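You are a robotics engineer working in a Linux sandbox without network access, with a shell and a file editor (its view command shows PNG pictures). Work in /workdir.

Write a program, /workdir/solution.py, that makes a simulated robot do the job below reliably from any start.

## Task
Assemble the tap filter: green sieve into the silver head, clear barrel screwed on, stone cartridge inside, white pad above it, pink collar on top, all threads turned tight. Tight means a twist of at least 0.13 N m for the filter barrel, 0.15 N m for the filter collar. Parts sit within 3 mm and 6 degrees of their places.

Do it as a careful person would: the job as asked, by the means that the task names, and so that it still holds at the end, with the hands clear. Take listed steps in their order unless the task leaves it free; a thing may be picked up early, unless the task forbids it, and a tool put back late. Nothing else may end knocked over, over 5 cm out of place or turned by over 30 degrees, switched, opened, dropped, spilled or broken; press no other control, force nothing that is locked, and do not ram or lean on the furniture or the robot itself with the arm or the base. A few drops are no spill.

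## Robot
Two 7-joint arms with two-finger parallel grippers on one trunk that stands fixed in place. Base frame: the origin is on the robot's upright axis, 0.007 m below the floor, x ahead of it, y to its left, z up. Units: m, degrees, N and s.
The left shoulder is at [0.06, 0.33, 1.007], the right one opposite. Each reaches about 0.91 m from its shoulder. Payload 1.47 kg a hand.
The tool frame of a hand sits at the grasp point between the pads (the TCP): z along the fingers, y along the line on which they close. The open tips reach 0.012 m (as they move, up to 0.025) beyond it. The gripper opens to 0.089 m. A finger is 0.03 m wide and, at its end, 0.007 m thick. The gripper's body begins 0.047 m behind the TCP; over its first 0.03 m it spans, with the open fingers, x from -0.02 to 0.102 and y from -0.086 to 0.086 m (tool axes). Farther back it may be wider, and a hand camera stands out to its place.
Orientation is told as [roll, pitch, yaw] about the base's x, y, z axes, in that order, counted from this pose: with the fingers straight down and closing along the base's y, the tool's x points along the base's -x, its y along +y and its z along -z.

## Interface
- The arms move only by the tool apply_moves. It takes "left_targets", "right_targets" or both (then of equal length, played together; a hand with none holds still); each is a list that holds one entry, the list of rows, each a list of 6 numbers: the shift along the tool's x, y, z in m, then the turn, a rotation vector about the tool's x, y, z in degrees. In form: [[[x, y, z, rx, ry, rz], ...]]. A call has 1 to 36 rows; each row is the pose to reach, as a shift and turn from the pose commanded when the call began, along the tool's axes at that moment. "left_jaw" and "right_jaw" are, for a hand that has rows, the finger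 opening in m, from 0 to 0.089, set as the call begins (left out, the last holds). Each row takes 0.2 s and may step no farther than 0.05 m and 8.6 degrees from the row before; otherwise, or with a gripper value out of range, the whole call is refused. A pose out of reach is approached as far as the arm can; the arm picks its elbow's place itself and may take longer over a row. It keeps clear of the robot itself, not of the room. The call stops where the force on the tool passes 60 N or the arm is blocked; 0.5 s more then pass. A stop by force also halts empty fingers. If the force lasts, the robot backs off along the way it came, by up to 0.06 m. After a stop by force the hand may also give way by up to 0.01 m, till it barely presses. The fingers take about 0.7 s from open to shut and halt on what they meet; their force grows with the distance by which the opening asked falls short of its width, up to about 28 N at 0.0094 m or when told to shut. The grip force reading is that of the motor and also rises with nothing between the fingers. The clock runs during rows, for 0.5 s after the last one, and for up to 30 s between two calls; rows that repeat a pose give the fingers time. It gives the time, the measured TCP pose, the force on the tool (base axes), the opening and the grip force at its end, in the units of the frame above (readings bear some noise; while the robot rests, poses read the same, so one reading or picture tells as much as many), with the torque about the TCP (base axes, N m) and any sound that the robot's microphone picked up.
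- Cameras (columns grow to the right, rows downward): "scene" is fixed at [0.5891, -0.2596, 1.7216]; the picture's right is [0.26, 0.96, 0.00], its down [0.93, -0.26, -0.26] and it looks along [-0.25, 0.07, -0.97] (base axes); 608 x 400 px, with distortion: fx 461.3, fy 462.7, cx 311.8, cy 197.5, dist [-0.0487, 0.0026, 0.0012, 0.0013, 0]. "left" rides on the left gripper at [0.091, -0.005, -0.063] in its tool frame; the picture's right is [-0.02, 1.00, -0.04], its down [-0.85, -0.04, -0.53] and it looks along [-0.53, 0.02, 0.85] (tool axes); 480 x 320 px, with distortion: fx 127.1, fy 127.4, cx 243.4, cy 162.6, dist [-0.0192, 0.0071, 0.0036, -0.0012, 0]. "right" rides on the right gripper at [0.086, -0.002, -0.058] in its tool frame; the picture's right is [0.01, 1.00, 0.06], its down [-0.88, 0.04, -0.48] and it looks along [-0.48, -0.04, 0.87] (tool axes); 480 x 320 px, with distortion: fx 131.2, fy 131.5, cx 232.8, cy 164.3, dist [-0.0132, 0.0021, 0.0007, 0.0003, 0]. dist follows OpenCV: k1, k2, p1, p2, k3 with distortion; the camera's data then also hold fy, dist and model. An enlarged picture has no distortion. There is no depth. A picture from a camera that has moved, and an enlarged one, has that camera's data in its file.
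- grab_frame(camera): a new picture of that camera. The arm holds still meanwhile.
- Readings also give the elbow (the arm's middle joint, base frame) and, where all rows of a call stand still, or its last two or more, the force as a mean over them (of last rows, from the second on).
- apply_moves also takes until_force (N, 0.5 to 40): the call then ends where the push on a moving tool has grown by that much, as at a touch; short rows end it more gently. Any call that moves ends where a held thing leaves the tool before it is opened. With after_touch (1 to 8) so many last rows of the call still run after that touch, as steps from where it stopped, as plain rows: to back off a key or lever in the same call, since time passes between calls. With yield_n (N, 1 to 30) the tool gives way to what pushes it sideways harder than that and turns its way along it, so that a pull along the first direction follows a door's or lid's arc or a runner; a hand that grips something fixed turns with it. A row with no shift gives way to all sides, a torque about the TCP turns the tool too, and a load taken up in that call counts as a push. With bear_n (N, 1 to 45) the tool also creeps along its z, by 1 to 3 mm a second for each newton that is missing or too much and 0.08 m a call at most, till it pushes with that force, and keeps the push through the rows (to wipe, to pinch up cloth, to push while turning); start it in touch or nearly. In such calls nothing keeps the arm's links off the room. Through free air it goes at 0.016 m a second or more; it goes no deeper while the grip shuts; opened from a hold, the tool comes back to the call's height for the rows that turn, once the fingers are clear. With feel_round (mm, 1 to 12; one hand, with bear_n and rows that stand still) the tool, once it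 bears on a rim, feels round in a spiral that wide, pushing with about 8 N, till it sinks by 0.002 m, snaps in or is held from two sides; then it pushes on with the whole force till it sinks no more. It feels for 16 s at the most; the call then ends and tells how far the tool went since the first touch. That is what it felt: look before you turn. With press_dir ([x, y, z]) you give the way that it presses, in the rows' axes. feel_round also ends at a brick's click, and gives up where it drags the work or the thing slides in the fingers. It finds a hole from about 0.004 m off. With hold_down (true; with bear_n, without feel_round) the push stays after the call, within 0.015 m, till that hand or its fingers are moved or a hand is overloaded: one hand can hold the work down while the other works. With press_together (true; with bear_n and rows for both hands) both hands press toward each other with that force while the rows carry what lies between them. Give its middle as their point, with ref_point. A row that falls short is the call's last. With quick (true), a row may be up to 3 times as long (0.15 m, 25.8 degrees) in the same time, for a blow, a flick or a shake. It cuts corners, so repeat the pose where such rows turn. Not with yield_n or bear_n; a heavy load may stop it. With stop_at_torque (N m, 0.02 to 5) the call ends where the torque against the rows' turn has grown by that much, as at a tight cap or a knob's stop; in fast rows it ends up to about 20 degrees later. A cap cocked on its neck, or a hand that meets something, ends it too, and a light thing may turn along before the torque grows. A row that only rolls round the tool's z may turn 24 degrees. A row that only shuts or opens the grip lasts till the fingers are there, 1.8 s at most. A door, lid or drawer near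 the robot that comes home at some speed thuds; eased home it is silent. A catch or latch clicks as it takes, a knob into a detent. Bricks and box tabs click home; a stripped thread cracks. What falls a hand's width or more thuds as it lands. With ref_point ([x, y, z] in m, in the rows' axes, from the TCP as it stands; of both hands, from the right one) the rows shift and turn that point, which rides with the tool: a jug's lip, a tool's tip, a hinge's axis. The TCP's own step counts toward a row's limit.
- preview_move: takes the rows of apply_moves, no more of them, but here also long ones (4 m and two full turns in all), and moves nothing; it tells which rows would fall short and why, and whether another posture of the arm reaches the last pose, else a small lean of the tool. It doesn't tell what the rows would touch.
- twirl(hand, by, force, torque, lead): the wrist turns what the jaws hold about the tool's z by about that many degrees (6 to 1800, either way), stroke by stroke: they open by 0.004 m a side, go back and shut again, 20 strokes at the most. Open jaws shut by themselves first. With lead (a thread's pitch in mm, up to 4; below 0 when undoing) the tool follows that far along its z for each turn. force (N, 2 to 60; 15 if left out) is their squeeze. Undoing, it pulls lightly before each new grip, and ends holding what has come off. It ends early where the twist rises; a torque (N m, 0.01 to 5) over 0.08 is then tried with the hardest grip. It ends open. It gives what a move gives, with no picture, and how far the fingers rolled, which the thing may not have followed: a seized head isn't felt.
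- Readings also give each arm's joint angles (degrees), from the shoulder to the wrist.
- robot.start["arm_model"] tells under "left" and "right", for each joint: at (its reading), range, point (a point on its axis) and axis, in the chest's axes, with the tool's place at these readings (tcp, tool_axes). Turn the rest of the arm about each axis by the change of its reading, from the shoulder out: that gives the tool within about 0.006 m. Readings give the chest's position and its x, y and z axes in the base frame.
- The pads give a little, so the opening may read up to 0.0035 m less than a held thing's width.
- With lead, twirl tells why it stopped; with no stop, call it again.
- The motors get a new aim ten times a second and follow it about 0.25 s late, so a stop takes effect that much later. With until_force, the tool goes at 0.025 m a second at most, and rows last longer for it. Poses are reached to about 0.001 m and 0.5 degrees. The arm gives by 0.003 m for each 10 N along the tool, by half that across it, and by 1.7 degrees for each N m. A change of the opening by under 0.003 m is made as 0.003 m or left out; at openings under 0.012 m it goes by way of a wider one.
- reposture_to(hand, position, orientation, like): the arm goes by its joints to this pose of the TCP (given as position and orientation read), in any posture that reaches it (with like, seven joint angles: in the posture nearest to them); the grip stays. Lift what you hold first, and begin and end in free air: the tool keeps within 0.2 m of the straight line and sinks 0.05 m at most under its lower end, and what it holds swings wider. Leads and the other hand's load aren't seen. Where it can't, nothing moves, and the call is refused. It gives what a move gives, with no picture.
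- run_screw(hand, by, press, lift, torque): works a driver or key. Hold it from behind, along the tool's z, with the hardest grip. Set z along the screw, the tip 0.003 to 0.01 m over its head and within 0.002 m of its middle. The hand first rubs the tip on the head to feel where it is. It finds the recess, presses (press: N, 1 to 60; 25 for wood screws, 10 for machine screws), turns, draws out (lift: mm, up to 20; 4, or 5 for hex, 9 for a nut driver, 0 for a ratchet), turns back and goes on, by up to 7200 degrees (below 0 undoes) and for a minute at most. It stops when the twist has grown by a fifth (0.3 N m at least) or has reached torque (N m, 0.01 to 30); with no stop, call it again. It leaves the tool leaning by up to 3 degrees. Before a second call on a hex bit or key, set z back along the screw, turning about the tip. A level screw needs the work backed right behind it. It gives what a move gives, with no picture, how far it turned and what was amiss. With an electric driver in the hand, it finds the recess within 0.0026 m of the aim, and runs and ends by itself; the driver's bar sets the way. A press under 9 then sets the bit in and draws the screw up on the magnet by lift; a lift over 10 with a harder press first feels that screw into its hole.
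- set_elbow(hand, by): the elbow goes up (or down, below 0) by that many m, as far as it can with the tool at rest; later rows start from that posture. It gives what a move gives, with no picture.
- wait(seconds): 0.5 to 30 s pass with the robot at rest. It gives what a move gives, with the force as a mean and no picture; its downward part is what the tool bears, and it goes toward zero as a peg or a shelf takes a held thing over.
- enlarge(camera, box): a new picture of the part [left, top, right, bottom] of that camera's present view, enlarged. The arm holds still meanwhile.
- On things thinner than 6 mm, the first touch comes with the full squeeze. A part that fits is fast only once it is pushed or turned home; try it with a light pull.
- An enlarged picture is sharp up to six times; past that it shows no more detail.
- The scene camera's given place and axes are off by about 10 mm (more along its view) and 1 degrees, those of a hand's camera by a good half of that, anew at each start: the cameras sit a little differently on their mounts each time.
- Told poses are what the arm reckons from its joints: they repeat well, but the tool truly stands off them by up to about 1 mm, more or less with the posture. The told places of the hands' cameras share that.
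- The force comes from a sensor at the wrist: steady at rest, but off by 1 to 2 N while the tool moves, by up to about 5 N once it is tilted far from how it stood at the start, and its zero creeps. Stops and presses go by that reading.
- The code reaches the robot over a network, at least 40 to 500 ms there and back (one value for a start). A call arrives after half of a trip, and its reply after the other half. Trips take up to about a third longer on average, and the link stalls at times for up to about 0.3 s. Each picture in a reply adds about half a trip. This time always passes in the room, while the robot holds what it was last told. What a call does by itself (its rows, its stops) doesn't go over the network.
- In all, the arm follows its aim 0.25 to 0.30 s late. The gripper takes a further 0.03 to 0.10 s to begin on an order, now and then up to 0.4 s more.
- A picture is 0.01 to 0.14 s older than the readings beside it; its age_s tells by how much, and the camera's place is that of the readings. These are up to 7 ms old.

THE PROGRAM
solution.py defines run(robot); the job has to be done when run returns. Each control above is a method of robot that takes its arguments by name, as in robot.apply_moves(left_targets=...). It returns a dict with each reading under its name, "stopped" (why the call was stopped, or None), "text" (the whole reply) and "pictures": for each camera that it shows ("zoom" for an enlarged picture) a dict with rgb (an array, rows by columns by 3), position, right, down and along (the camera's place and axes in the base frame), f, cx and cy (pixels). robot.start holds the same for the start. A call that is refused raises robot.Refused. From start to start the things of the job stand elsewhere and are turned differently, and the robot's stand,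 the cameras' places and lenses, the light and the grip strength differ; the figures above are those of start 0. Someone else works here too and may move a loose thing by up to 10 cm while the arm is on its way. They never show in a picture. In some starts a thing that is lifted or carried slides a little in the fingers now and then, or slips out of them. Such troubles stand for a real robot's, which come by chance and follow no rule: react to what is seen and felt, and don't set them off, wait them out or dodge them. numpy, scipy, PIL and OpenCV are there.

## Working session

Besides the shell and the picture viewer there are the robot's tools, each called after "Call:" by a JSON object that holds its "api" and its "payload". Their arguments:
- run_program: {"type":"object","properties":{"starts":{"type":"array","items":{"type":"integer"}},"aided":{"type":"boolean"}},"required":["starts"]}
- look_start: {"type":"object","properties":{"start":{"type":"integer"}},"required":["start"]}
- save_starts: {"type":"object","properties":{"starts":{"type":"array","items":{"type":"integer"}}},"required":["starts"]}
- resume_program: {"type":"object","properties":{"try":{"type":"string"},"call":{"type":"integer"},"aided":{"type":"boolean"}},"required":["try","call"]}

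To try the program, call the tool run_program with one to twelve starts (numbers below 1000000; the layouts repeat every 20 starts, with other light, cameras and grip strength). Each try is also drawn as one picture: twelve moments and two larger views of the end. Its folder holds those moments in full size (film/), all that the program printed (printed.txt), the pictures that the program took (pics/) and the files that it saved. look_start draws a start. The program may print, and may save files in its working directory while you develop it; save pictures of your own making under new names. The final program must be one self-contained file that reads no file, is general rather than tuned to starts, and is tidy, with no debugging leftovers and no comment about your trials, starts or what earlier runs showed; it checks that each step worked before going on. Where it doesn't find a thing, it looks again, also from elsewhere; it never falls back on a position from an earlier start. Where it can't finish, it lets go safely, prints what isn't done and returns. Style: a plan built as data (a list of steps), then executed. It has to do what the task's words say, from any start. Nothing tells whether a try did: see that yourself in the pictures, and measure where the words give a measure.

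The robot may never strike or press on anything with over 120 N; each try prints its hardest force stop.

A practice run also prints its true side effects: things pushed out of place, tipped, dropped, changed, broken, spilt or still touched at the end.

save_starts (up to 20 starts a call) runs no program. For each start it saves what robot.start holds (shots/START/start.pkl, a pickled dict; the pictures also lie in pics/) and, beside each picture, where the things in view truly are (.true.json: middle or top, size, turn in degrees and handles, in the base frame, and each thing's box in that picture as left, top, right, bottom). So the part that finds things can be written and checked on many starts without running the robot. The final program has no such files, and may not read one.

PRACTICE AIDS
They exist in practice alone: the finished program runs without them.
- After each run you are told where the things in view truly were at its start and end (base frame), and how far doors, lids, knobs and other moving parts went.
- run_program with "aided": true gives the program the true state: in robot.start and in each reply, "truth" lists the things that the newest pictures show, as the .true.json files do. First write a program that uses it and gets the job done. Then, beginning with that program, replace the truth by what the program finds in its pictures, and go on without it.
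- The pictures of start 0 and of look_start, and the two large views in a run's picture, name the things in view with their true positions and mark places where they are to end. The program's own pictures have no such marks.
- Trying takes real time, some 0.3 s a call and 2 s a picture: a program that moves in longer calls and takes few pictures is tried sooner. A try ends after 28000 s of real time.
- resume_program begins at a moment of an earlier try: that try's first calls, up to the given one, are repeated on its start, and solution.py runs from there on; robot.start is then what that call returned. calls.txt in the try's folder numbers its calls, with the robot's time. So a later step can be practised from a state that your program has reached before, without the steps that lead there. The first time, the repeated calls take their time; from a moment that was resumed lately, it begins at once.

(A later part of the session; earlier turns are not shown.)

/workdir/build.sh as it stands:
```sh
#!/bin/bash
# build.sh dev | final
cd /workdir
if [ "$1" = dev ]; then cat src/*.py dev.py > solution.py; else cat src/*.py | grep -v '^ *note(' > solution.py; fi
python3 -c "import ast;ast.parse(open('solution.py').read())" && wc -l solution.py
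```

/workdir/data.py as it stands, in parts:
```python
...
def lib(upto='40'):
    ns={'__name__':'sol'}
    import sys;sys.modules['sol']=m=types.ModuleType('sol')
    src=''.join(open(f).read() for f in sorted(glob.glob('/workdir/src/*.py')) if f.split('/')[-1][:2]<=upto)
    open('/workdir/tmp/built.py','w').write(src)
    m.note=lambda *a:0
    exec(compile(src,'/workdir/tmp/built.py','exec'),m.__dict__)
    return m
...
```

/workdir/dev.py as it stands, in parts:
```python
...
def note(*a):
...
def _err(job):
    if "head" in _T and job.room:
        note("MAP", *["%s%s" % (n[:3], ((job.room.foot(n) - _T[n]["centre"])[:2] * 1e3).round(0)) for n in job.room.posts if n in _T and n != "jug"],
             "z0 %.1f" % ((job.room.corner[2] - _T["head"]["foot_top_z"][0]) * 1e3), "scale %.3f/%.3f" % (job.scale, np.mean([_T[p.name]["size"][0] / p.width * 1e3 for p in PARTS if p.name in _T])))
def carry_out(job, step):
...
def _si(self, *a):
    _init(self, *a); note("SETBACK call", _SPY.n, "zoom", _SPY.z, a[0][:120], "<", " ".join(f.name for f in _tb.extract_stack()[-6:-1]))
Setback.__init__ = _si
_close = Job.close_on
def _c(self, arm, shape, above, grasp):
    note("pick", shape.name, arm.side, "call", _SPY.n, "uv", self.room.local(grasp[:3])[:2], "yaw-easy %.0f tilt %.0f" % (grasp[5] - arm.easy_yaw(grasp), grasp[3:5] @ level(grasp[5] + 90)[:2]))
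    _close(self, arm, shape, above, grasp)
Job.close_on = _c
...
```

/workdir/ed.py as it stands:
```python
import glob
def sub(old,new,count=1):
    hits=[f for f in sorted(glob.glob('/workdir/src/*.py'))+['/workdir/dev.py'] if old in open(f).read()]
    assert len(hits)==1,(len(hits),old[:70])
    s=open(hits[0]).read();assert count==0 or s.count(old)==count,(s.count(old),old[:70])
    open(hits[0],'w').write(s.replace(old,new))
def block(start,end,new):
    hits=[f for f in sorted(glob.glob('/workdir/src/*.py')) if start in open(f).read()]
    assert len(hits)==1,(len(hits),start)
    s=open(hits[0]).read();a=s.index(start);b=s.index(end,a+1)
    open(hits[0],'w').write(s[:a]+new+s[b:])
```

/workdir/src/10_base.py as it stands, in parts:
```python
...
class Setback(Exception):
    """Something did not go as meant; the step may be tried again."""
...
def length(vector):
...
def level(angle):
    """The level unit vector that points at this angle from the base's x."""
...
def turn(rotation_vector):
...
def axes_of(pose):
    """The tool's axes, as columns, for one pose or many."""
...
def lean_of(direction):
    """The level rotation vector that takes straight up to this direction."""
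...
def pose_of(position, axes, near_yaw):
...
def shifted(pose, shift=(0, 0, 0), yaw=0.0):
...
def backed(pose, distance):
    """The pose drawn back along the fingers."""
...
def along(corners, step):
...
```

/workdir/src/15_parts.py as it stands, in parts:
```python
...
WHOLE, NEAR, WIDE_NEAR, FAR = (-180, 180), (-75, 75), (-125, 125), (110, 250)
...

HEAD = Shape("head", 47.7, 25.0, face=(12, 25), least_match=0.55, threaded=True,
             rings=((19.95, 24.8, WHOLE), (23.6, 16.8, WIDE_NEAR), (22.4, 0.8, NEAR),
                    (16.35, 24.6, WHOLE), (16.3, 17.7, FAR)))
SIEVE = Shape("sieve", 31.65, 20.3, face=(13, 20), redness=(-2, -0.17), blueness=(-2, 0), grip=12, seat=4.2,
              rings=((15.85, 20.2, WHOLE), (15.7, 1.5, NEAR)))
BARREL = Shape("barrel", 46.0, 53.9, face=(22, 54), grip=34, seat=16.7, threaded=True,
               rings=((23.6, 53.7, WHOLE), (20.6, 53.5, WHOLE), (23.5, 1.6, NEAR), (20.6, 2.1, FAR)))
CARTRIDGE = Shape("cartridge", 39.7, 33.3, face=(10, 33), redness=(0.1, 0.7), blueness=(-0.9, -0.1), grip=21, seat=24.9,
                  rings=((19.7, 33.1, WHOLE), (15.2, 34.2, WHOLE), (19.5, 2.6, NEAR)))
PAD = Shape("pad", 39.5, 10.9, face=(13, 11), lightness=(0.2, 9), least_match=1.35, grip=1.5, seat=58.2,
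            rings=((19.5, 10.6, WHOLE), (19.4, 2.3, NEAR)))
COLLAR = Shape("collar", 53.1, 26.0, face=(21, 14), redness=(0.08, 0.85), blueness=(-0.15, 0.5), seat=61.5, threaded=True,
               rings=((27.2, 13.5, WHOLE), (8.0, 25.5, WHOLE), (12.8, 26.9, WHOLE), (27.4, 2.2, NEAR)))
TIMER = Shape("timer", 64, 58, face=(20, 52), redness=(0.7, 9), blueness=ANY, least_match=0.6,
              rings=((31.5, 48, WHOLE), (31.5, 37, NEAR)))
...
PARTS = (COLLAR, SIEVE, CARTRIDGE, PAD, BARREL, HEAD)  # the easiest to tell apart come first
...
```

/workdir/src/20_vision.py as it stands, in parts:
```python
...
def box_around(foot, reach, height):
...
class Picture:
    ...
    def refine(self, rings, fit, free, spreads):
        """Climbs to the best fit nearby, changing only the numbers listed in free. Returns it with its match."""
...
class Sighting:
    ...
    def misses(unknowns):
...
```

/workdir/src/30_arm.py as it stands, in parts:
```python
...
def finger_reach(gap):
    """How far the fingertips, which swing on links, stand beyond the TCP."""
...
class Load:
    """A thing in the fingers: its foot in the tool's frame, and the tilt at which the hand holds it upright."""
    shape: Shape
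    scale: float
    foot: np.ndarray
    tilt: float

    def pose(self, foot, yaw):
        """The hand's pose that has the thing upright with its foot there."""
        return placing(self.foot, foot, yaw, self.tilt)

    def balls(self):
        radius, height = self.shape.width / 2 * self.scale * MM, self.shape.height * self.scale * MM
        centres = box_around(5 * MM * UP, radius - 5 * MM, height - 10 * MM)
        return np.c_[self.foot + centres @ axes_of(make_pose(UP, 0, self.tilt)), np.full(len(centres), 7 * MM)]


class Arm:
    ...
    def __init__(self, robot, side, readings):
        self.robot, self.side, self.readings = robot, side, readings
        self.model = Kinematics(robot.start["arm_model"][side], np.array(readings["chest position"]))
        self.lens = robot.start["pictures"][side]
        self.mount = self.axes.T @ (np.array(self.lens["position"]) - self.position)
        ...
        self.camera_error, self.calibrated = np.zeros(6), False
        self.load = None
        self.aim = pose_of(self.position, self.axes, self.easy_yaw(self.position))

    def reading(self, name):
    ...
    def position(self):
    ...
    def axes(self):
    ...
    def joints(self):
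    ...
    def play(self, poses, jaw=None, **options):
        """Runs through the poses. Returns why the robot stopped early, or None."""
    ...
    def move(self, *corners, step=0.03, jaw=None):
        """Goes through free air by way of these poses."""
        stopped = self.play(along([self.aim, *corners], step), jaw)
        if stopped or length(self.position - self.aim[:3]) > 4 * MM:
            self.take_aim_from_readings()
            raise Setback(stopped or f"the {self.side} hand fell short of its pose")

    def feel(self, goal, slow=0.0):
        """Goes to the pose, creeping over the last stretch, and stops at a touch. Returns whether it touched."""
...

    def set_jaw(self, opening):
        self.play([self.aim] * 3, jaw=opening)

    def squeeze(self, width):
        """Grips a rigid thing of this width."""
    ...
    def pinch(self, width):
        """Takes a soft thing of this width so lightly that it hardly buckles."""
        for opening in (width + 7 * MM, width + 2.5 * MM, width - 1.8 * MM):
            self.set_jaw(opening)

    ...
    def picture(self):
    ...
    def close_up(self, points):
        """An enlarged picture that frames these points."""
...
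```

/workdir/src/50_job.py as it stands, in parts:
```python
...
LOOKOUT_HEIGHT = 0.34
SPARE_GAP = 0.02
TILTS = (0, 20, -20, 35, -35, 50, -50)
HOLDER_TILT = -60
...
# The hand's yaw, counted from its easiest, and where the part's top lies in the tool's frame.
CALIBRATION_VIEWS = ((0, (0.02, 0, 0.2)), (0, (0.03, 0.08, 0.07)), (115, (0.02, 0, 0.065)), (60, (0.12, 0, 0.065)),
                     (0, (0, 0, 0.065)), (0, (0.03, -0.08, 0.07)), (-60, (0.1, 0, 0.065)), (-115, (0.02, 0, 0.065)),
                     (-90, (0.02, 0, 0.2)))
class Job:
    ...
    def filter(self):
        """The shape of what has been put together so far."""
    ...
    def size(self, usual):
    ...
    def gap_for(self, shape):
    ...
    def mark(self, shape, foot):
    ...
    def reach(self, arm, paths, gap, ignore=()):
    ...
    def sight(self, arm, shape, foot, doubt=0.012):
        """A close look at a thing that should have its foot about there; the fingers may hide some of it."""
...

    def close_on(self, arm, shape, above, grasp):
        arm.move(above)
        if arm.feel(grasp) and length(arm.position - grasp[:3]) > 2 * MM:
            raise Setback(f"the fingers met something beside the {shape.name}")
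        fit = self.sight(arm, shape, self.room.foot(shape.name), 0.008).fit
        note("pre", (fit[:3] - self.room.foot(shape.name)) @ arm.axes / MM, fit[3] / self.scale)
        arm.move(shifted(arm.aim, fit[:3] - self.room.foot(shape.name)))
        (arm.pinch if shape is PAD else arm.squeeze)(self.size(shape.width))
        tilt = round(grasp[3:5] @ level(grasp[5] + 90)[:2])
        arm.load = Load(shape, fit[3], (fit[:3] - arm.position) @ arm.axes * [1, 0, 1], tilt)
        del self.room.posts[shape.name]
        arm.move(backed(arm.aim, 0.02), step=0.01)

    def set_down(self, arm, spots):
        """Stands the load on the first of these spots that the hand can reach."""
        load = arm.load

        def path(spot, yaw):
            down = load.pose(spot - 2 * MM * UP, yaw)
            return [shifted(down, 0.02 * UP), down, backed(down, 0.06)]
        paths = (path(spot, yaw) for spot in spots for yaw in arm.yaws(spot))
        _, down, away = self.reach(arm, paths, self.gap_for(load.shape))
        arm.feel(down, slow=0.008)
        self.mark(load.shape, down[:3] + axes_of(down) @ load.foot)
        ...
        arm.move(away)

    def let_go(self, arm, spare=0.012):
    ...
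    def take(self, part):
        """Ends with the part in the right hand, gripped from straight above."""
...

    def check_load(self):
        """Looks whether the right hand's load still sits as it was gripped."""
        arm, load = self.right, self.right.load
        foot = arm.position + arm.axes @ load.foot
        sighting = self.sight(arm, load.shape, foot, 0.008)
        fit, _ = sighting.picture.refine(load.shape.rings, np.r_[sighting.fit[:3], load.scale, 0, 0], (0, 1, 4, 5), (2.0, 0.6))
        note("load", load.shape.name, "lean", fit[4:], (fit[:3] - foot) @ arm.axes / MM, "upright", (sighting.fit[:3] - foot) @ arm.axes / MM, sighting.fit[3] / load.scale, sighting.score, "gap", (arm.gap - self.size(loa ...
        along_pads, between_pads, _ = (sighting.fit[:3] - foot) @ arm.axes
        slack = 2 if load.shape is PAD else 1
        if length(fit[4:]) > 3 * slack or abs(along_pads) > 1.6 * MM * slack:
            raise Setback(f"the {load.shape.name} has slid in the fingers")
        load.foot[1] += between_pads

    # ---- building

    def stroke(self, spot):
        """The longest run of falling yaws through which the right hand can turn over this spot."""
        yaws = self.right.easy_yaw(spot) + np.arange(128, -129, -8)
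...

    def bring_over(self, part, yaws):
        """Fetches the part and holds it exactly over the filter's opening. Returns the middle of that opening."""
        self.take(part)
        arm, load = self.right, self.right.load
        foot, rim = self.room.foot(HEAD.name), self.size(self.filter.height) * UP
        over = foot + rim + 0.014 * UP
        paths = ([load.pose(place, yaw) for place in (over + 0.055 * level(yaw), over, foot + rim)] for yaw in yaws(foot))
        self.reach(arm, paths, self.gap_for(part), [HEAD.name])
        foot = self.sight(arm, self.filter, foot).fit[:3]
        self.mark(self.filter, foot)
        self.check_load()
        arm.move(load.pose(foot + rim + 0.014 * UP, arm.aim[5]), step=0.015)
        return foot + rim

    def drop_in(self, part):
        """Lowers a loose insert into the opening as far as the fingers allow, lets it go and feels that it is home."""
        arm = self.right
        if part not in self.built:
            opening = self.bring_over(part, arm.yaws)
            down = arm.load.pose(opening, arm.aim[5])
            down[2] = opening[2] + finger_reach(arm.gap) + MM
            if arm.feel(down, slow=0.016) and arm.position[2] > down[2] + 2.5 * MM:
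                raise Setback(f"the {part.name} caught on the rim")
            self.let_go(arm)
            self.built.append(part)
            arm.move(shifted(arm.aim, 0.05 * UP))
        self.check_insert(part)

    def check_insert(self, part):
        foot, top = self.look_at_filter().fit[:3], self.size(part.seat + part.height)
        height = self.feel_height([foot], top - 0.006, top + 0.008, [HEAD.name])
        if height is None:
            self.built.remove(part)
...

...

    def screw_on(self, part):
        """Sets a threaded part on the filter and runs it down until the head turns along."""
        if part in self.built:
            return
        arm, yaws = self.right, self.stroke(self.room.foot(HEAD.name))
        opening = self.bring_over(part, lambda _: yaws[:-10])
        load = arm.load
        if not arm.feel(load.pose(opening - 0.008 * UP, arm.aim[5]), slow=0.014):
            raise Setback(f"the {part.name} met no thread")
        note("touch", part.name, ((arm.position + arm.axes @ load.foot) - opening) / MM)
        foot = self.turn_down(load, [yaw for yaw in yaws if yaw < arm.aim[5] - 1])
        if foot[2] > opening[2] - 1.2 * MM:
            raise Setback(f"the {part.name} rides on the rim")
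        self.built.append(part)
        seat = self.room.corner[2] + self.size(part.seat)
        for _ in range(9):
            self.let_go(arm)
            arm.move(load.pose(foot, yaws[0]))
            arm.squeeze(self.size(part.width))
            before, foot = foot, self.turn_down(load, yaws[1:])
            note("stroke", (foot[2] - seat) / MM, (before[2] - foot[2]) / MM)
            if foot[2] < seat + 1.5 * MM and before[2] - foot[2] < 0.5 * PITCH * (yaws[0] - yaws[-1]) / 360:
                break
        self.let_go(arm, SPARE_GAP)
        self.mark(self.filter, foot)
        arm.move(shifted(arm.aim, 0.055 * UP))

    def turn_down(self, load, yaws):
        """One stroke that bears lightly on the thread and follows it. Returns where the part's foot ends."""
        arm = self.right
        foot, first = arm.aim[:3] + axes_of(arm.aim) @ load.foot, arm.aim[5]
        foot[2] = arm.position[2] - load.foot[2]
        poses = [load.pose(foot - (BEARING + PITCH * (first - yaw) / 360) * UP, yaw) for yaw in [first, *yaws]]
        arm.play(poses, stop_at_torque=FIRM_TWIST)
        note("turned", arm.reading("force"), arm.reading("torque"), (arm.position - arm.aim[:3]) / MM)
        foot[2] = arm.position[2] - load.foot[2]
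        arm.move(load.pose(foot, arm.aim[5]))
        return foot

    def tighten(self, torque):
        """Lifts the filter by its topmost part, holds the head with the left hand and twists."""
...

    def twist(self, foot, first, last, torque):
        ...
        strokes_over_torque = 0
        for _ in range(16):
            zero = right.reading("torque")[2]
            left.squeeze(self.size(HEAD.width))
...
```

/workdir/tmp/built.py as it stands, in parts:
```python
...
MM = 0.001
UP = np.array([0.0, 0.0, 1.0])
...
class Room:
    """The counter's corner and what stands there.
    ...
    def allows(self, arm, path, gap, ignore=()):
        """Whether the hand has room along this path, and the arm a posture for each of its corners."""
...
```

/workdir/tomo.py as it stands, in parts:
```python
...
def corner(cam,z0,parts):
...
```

```bash
cd /workdir && cat > tmp/e3.py <<'E'
import sys,re; sys.path.insert(0,'/workdir')
from ed import *
# ring normalisation
f='/workdir/src/15_parts.py';s=open(f).read()
a,b=s.index('HEAD = Shape'),s.index('TIMER = Shape')
t=re.sub(r'\(([\d.]+), ([\d.]+), (WHOLE|NEAR|WIDE_NEAR|FAR)\)',lambda m:'(%.1f, %.1f, %s)'%(float(m[1])*1.015,float(m[2])*1.015,m[3]),s[a:b])
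t=t.replace('"barrel", 46.0','"barrel", 47.0').replace('"collar", 53.1','"collar", 54.2')
open(f,'w').write(s[:a]+t+s[b:])
sub('/ p.width * 1e3 for p in PARTS if p.name in _T','/ p.width * 1e3 for p in (HEAD, SIEVE, CARTRIDGE, PAD) if p.name in _T')
sub('width - 1.8 * MM','width - 1.5 * MM')
sub('(60, (0.12, 0, 0.065))','(60, (0.08, 0, 0.075))')
sub('(-60, (0.1, 0, 0.065))','(-60, (0.07, 0, 0.065))')
sub('''        if stopped or length(self.position - self.aim[:3]) > 4 * MM:
''','''        if not stopped and length(self.position - self.aim[:3]) > 3 * MM:
            stopped = self.play([self.aim] * 3)
        if stopped or length(self.position - self.aim[:3]) > 6 * MM:
''')
# load
sub('''    """A thing in the fingers: its foot in the tool's frame, and the tilt at which the hand holds it upright."""
    shape: Shape
    scale: float
    foot: np.ndarray
    tilt: float
''','''    """A thing in the fingers. Places and directions are in the tool's frame."""
    shape: Shape
    scale: float
    tilt: float            # of the hand, when it holds the thing upright
    foot: np.ndarray
    axis: np.ndarray
    seen_foot: np.ndarray  # where the camera's slanting view puts the foot
''')
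sub('''        self.load = None
        self.aim = pose_of(''','''        self.load, self.jaw_middle = None, 0.0
        self.aim = pose_of(''')
block('    def close_on(self','    def set_down(self','''    def close_on(self, arm, shape, above, grasp):
        """Looks at the thing from overhead if there is room, comes down round it, grips it and lifts it a little."""
        foot = self.room.foot(shape.name)
        tilt = round(grasp[3:5] @ level(grasp[5] + 90)[:2])
        overhead = shifted(above, OVERHEAD_VIEW * level(above[5]))
        if tilt == 0 and self.room.allows(arm, [above, overhead], arm.gap):
            arm.move(overhead)
            foot = self.sight(arm, shape, foot, 0.008).fit[:3]
            note("overhead", (foot - self.room.foot(shape.name)) @ arm.axes / MM)
        shift = foot - self.room.foot(shape.name) - arm.jaw_middle * arm.axes[:, 1]
        arm.move(shifted(above, shift))
        if arm.feel(shifted(grasp, shift)) and arm.position[2] > grasp[2] + 2 * MM:
            raise Setback(f"the fingers met something beside the {shape.name}")
        fit = self.sight(arm, shape, foot, 0.008).fit
        note("pre", (fit[:3] - foot) @ arm.axes / MM, fit[3] / self.scale)
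        (arm.pinch if shape is PAD else arm.squeeze)(self.size(shape.width))
        arm.load = Load(shape, fit[3], tilt, *np.array([foot - arm.position, UP, fit[:3] - arm.position]) @ arm.axes)
        arm.load.foot[1] = arm.jaw_middle
        del self.room.posts[shape.name]
        arm.move(backed(arm.aim, 0.02), step=0.01)

''')
block('    def check_load(self','    # ---- building','''    def check_load(self):
        """Looks whether the right hand's load still sits as it was gripped, and notes how it has settled."""
        arm, load = self.right, self.right.load
        foot, lean = arm.position + arm.axes @ load.seen_foot, lean_of(arm.axes @ load.axis)[:2]
        sighting = self.sight(arm, load.shape, foot, 0.008)
        start = np.r_[sighting.fit[:3], load.scale, lean]
        fit, _ = sighting.picture.refine(load.shape.rings, start, (0, 1, 2, 4, 5), (2.0, 0.6))
        along_pads, between_pads, _ = (sighting.fit[:3] - foot) @ arm.axes
        note("load", load.shape.name, "lean", fit[4:], "told", lean, "3d", (fit[:3] - foot) @ arm.axes / MM, "upright", np.r_[along_pads, between_pads] / MM, sighting.fit[3] / load.scale)
        if length(fit[4:] - lean) > 3 or abs(along_pads) > 2.2 * MM:
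            raise Setback(f"the {load.shape.name} has slid in the fingers")
        load.foot[1] = arm.jaw_middle = load.seen_foot[1] + between_pads
        if load.shape is BARREL:
            load.foot[0] += (fit[:3] - foot) @ arm.axes[:, 0]
            load.axis = turn(np.r_[fit[4:], 0])[:, 2] @ arm.axes

''')
sub('''    def set_jaw(self, opening):''','''    def line_up(self, place):
        """Holds the load truly upright with its foot right over the place, making up for what the arm misses."""
        self.move(self.load.pose(place, self.aim[5]), step=0.005)
        for _ in range(2):
            aim = self.aim - np.r_[0, 0, 0, lean_of(self.axes @ self.load.axis)]
            foot = self.position + (self.axes + axes_of(aim) - axes_of(self.aim)) @ self.load.foot
            self.move(shifted(aim, (place - foot) * [1, 1, 0]))
            note("lined up", (self.position + self.axes @ self.load.foot - place) / MM, lean_of(self.axes @ self.load.axis)[:2])

    def set_jaw(self, opening):''')
block('    def bring_over(self','    def check_insert(self','''    def bring_over(self, part, yaws):
        """Fetches the part and holds it just over the filter's opening. Returns the middle of that opening."""
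        self.take(part)
        arm, load = self.right, self.right.load
        foot, rim = self.room.foot(HEAD.name), self.size(self.filter.height) * UP
        over = foot + rim + 0.014 * UP
        paths = ([load.pose(place, yaw) for place in (over + OVERHEAD_VIEW * level(yaw), over, foot + rim)]
                 for yaw in yaws(foot))
        self.reach(arm, paths, self.gap_for(part), [HEAD.name])
        foot = self.sight(arm, self.filter, foot).fit[:3]
        self.mark(self.filter, foot)
        if part is not PAD:
            self.check_load()
        arm.move(load.pose(foot + rim + 0.014 * UP, arm.aim[5]), step=0.015)
        arm.line_up(foot + rim + 0.005 * UP)
        return foot + rim

    def drop_in(self, part):
        """Lowers a loose insert into the opening as far as the fingers allow, lets it go and feels that it is home."""
        arm = self.right
        if part not in self.built:
            opening = self.bring_over(part, arm.yaws)
            down = arm.aim.copy()
            down[2] = opening[2] + finger_reach(arm.gap) + MM
            if arm.feel(down, slow=0.03) and arm.position[2] > down[2] + 2.5 * MM:
                raise Setback(f"the {part.name} caught on the rim")
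            self.let_go(arm)
            self.built.append(part)
            arm.move(shifted(arm.aim, 0.05 * UP))
        self.check_insert(part)

''')
block('    def screw_on(self','    def tighten(self','''    def screw_on(self, part):
        """Sets a threaded part on the filter and runs it down until the head turns along."""
        if part in self.built:
            return
        arm, yaws = self.right, self.stroke(self.room.foot(HEAD.name))
        opening = self.bring_over(part, lambda _: yaws[:-10])
        load = arm.load
        note("hover", _head_seen(self))
        if not arm.feel(shifted(arm.aim, -0.013 * UP), slow=0.013):
            raise Setback(f"the {part.name} met no thread")
        note("caught", _head_seen(self))
        note("touch", part.name, ((arm.position + arm.axes @ load.foot) - opening) / MM)
        foot = np.r_[opening[:2], arm.position[2] - load.foot[2]]
        foot[2] -= self.turn_down(load, foot, [arm.aim[5]] + [yaw for yaw in yaws if yaw < arm.aim[5] - 1])
        if foot[2] > opening[2] - 1.2 * MM:
            raise Setback(f"the {part.name} rides on the rim")
        self.built.append(part)
        self.mark(self.filter, foot)
        seat, advance = self.room.corner[2] + self.size(part.seat), PITCH * (yaws[0] - yaws[-1]) / 360
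        for _ in range(9):
            self.let_go(arm)
            arm.move(load.pose(foot, yaws[0]))
            arm.squeeze(self.size(part.width))
            sunk = self.turn_down(load, foot, yaws)
            foot[2] -= sunk
            note("stroke", (foot[2] - seat) / MM, sunk / advance)
            if foot[2] < seat - MM or (foot[2] < seat + 2 * MM and sunk < 0.6 * advance):
                break
        self.let_go(arm, SPARE_GAP)
        arm.move(shifted(arm.aim, 0.055 * UP))

    def turn_down(self, load, foot, yaws):
        """One stroke that bears lightly on the thread and follows it. Returns how far the part sank."""
        arm = self.right
        poses = [load.pose(foot - (BEARING + PITCH * (yaws[0] - yaw) / 360) * UP, yaw) for yaw in yaws]
        arm.play(poses[:1] * 2)
        height = arm.position[2]
        arm.play(poses[1:], stop_at_torque=FIRM_TWIST)
        note("turned", arm.reading("force"), arm.reading("torque"), (arm.position - arm.aim[:3]) / MM)
        sunk = height - arm.position[2]
        arm.move(load.pose(foot - sunk * UP, arm.aim[5]))
        return sunk

''')
sub('''        for _ in range(16):
            zero''','''        for _ in range(24):
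            zero''')
sub('''SPARE_GAP = 0.02
''','''OVERHEAD_VIEW = 0.06  # how far the fingers stand beyond a thing when the camera is over it
SPARE_GAP = 0.02
''')
sub('''Setback.__init__ = _si
''','''def _si2(self, *a):
    _si(self, *a)
    if _JOB and any(w in a[0] for w in ("free way", "neither", "no room", "no free", "not found")):
        import pickle
        j = _JOB[0]; arms = {s: {k: (dict(vars(v), shape=v.shape.name) if k == "load" and v else v) for k, v in vars(getattr(j, s)).items() if k not in ("robot", "model", "readings", "lens")} for s in ("left", "right")}
        start = dict(_SPY.start); start["pictures"] = {k: {**v, "rgb": v["rgb"][:1]} for k, v in start["pictures"].items()}
        pickle.dump(dict(start=start, readings={k: v for k, v in j.left.readings.items() if k != "pictures"}, arms=arms, room=vars(j.room), scale=j.scale, built=[p.name for p in j.built]), open("state%d.pkl" % _SPY.n, "wb"))
Setback.__init__ = _si2
_JOB = []
_ji = Job.__init__
def _j(self, robot): _ji(self, robot); _JOB.append(self)
Job.__init__ = _j
def _head_seen(job):
    foot = job.room.foot("head"); p = job.right.close_up(box_around(foot, 0.03, 0.03))
    fit, score = p.refine(HEAD.rings[1:3], np.r_[foot, job.scale, 0, 0], (0, 1), (3.0, 1.2, 0.6))
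    return ((fit[:3] - foot) @ job.right.axes / MM)[:2]
''')
sub('''grasp[3:5] @ level(grasp[5] + 90)[:2]))
    _close''','''grasp[3:5] @ level(grasp[5] + 90)[:2]), arm.joints.round().astype(int))
    _close''')
E
python3 tmp/e3.py && cat >> data.py <<'E'

def job_of(S,f):
    import pickle
    d=pickle.load(open(f,'rb'))
    robot=types.SimpleNamespace(start=d['start'])
    j=S.Job(robot);j.left.readings.update(d['readings'])
    j.room=S.Room(None,None);vars(j.room).update(d['room']);j.scale=d['scale']
    by={p.name:p for p in S.PARTS};j.built=[by[n] for n in d['built']]
    for s,v in d['arms'].items():
        a=getattr(j,s);vars(a).update(v)
        if a.load: a.load=S.Load(**dict(a.load,shape=j.filter if a.load['shape']=='head' else by[a.load['shape']]))
    return j
E
./build.sh dev
```

```text
1409 solution.py
```

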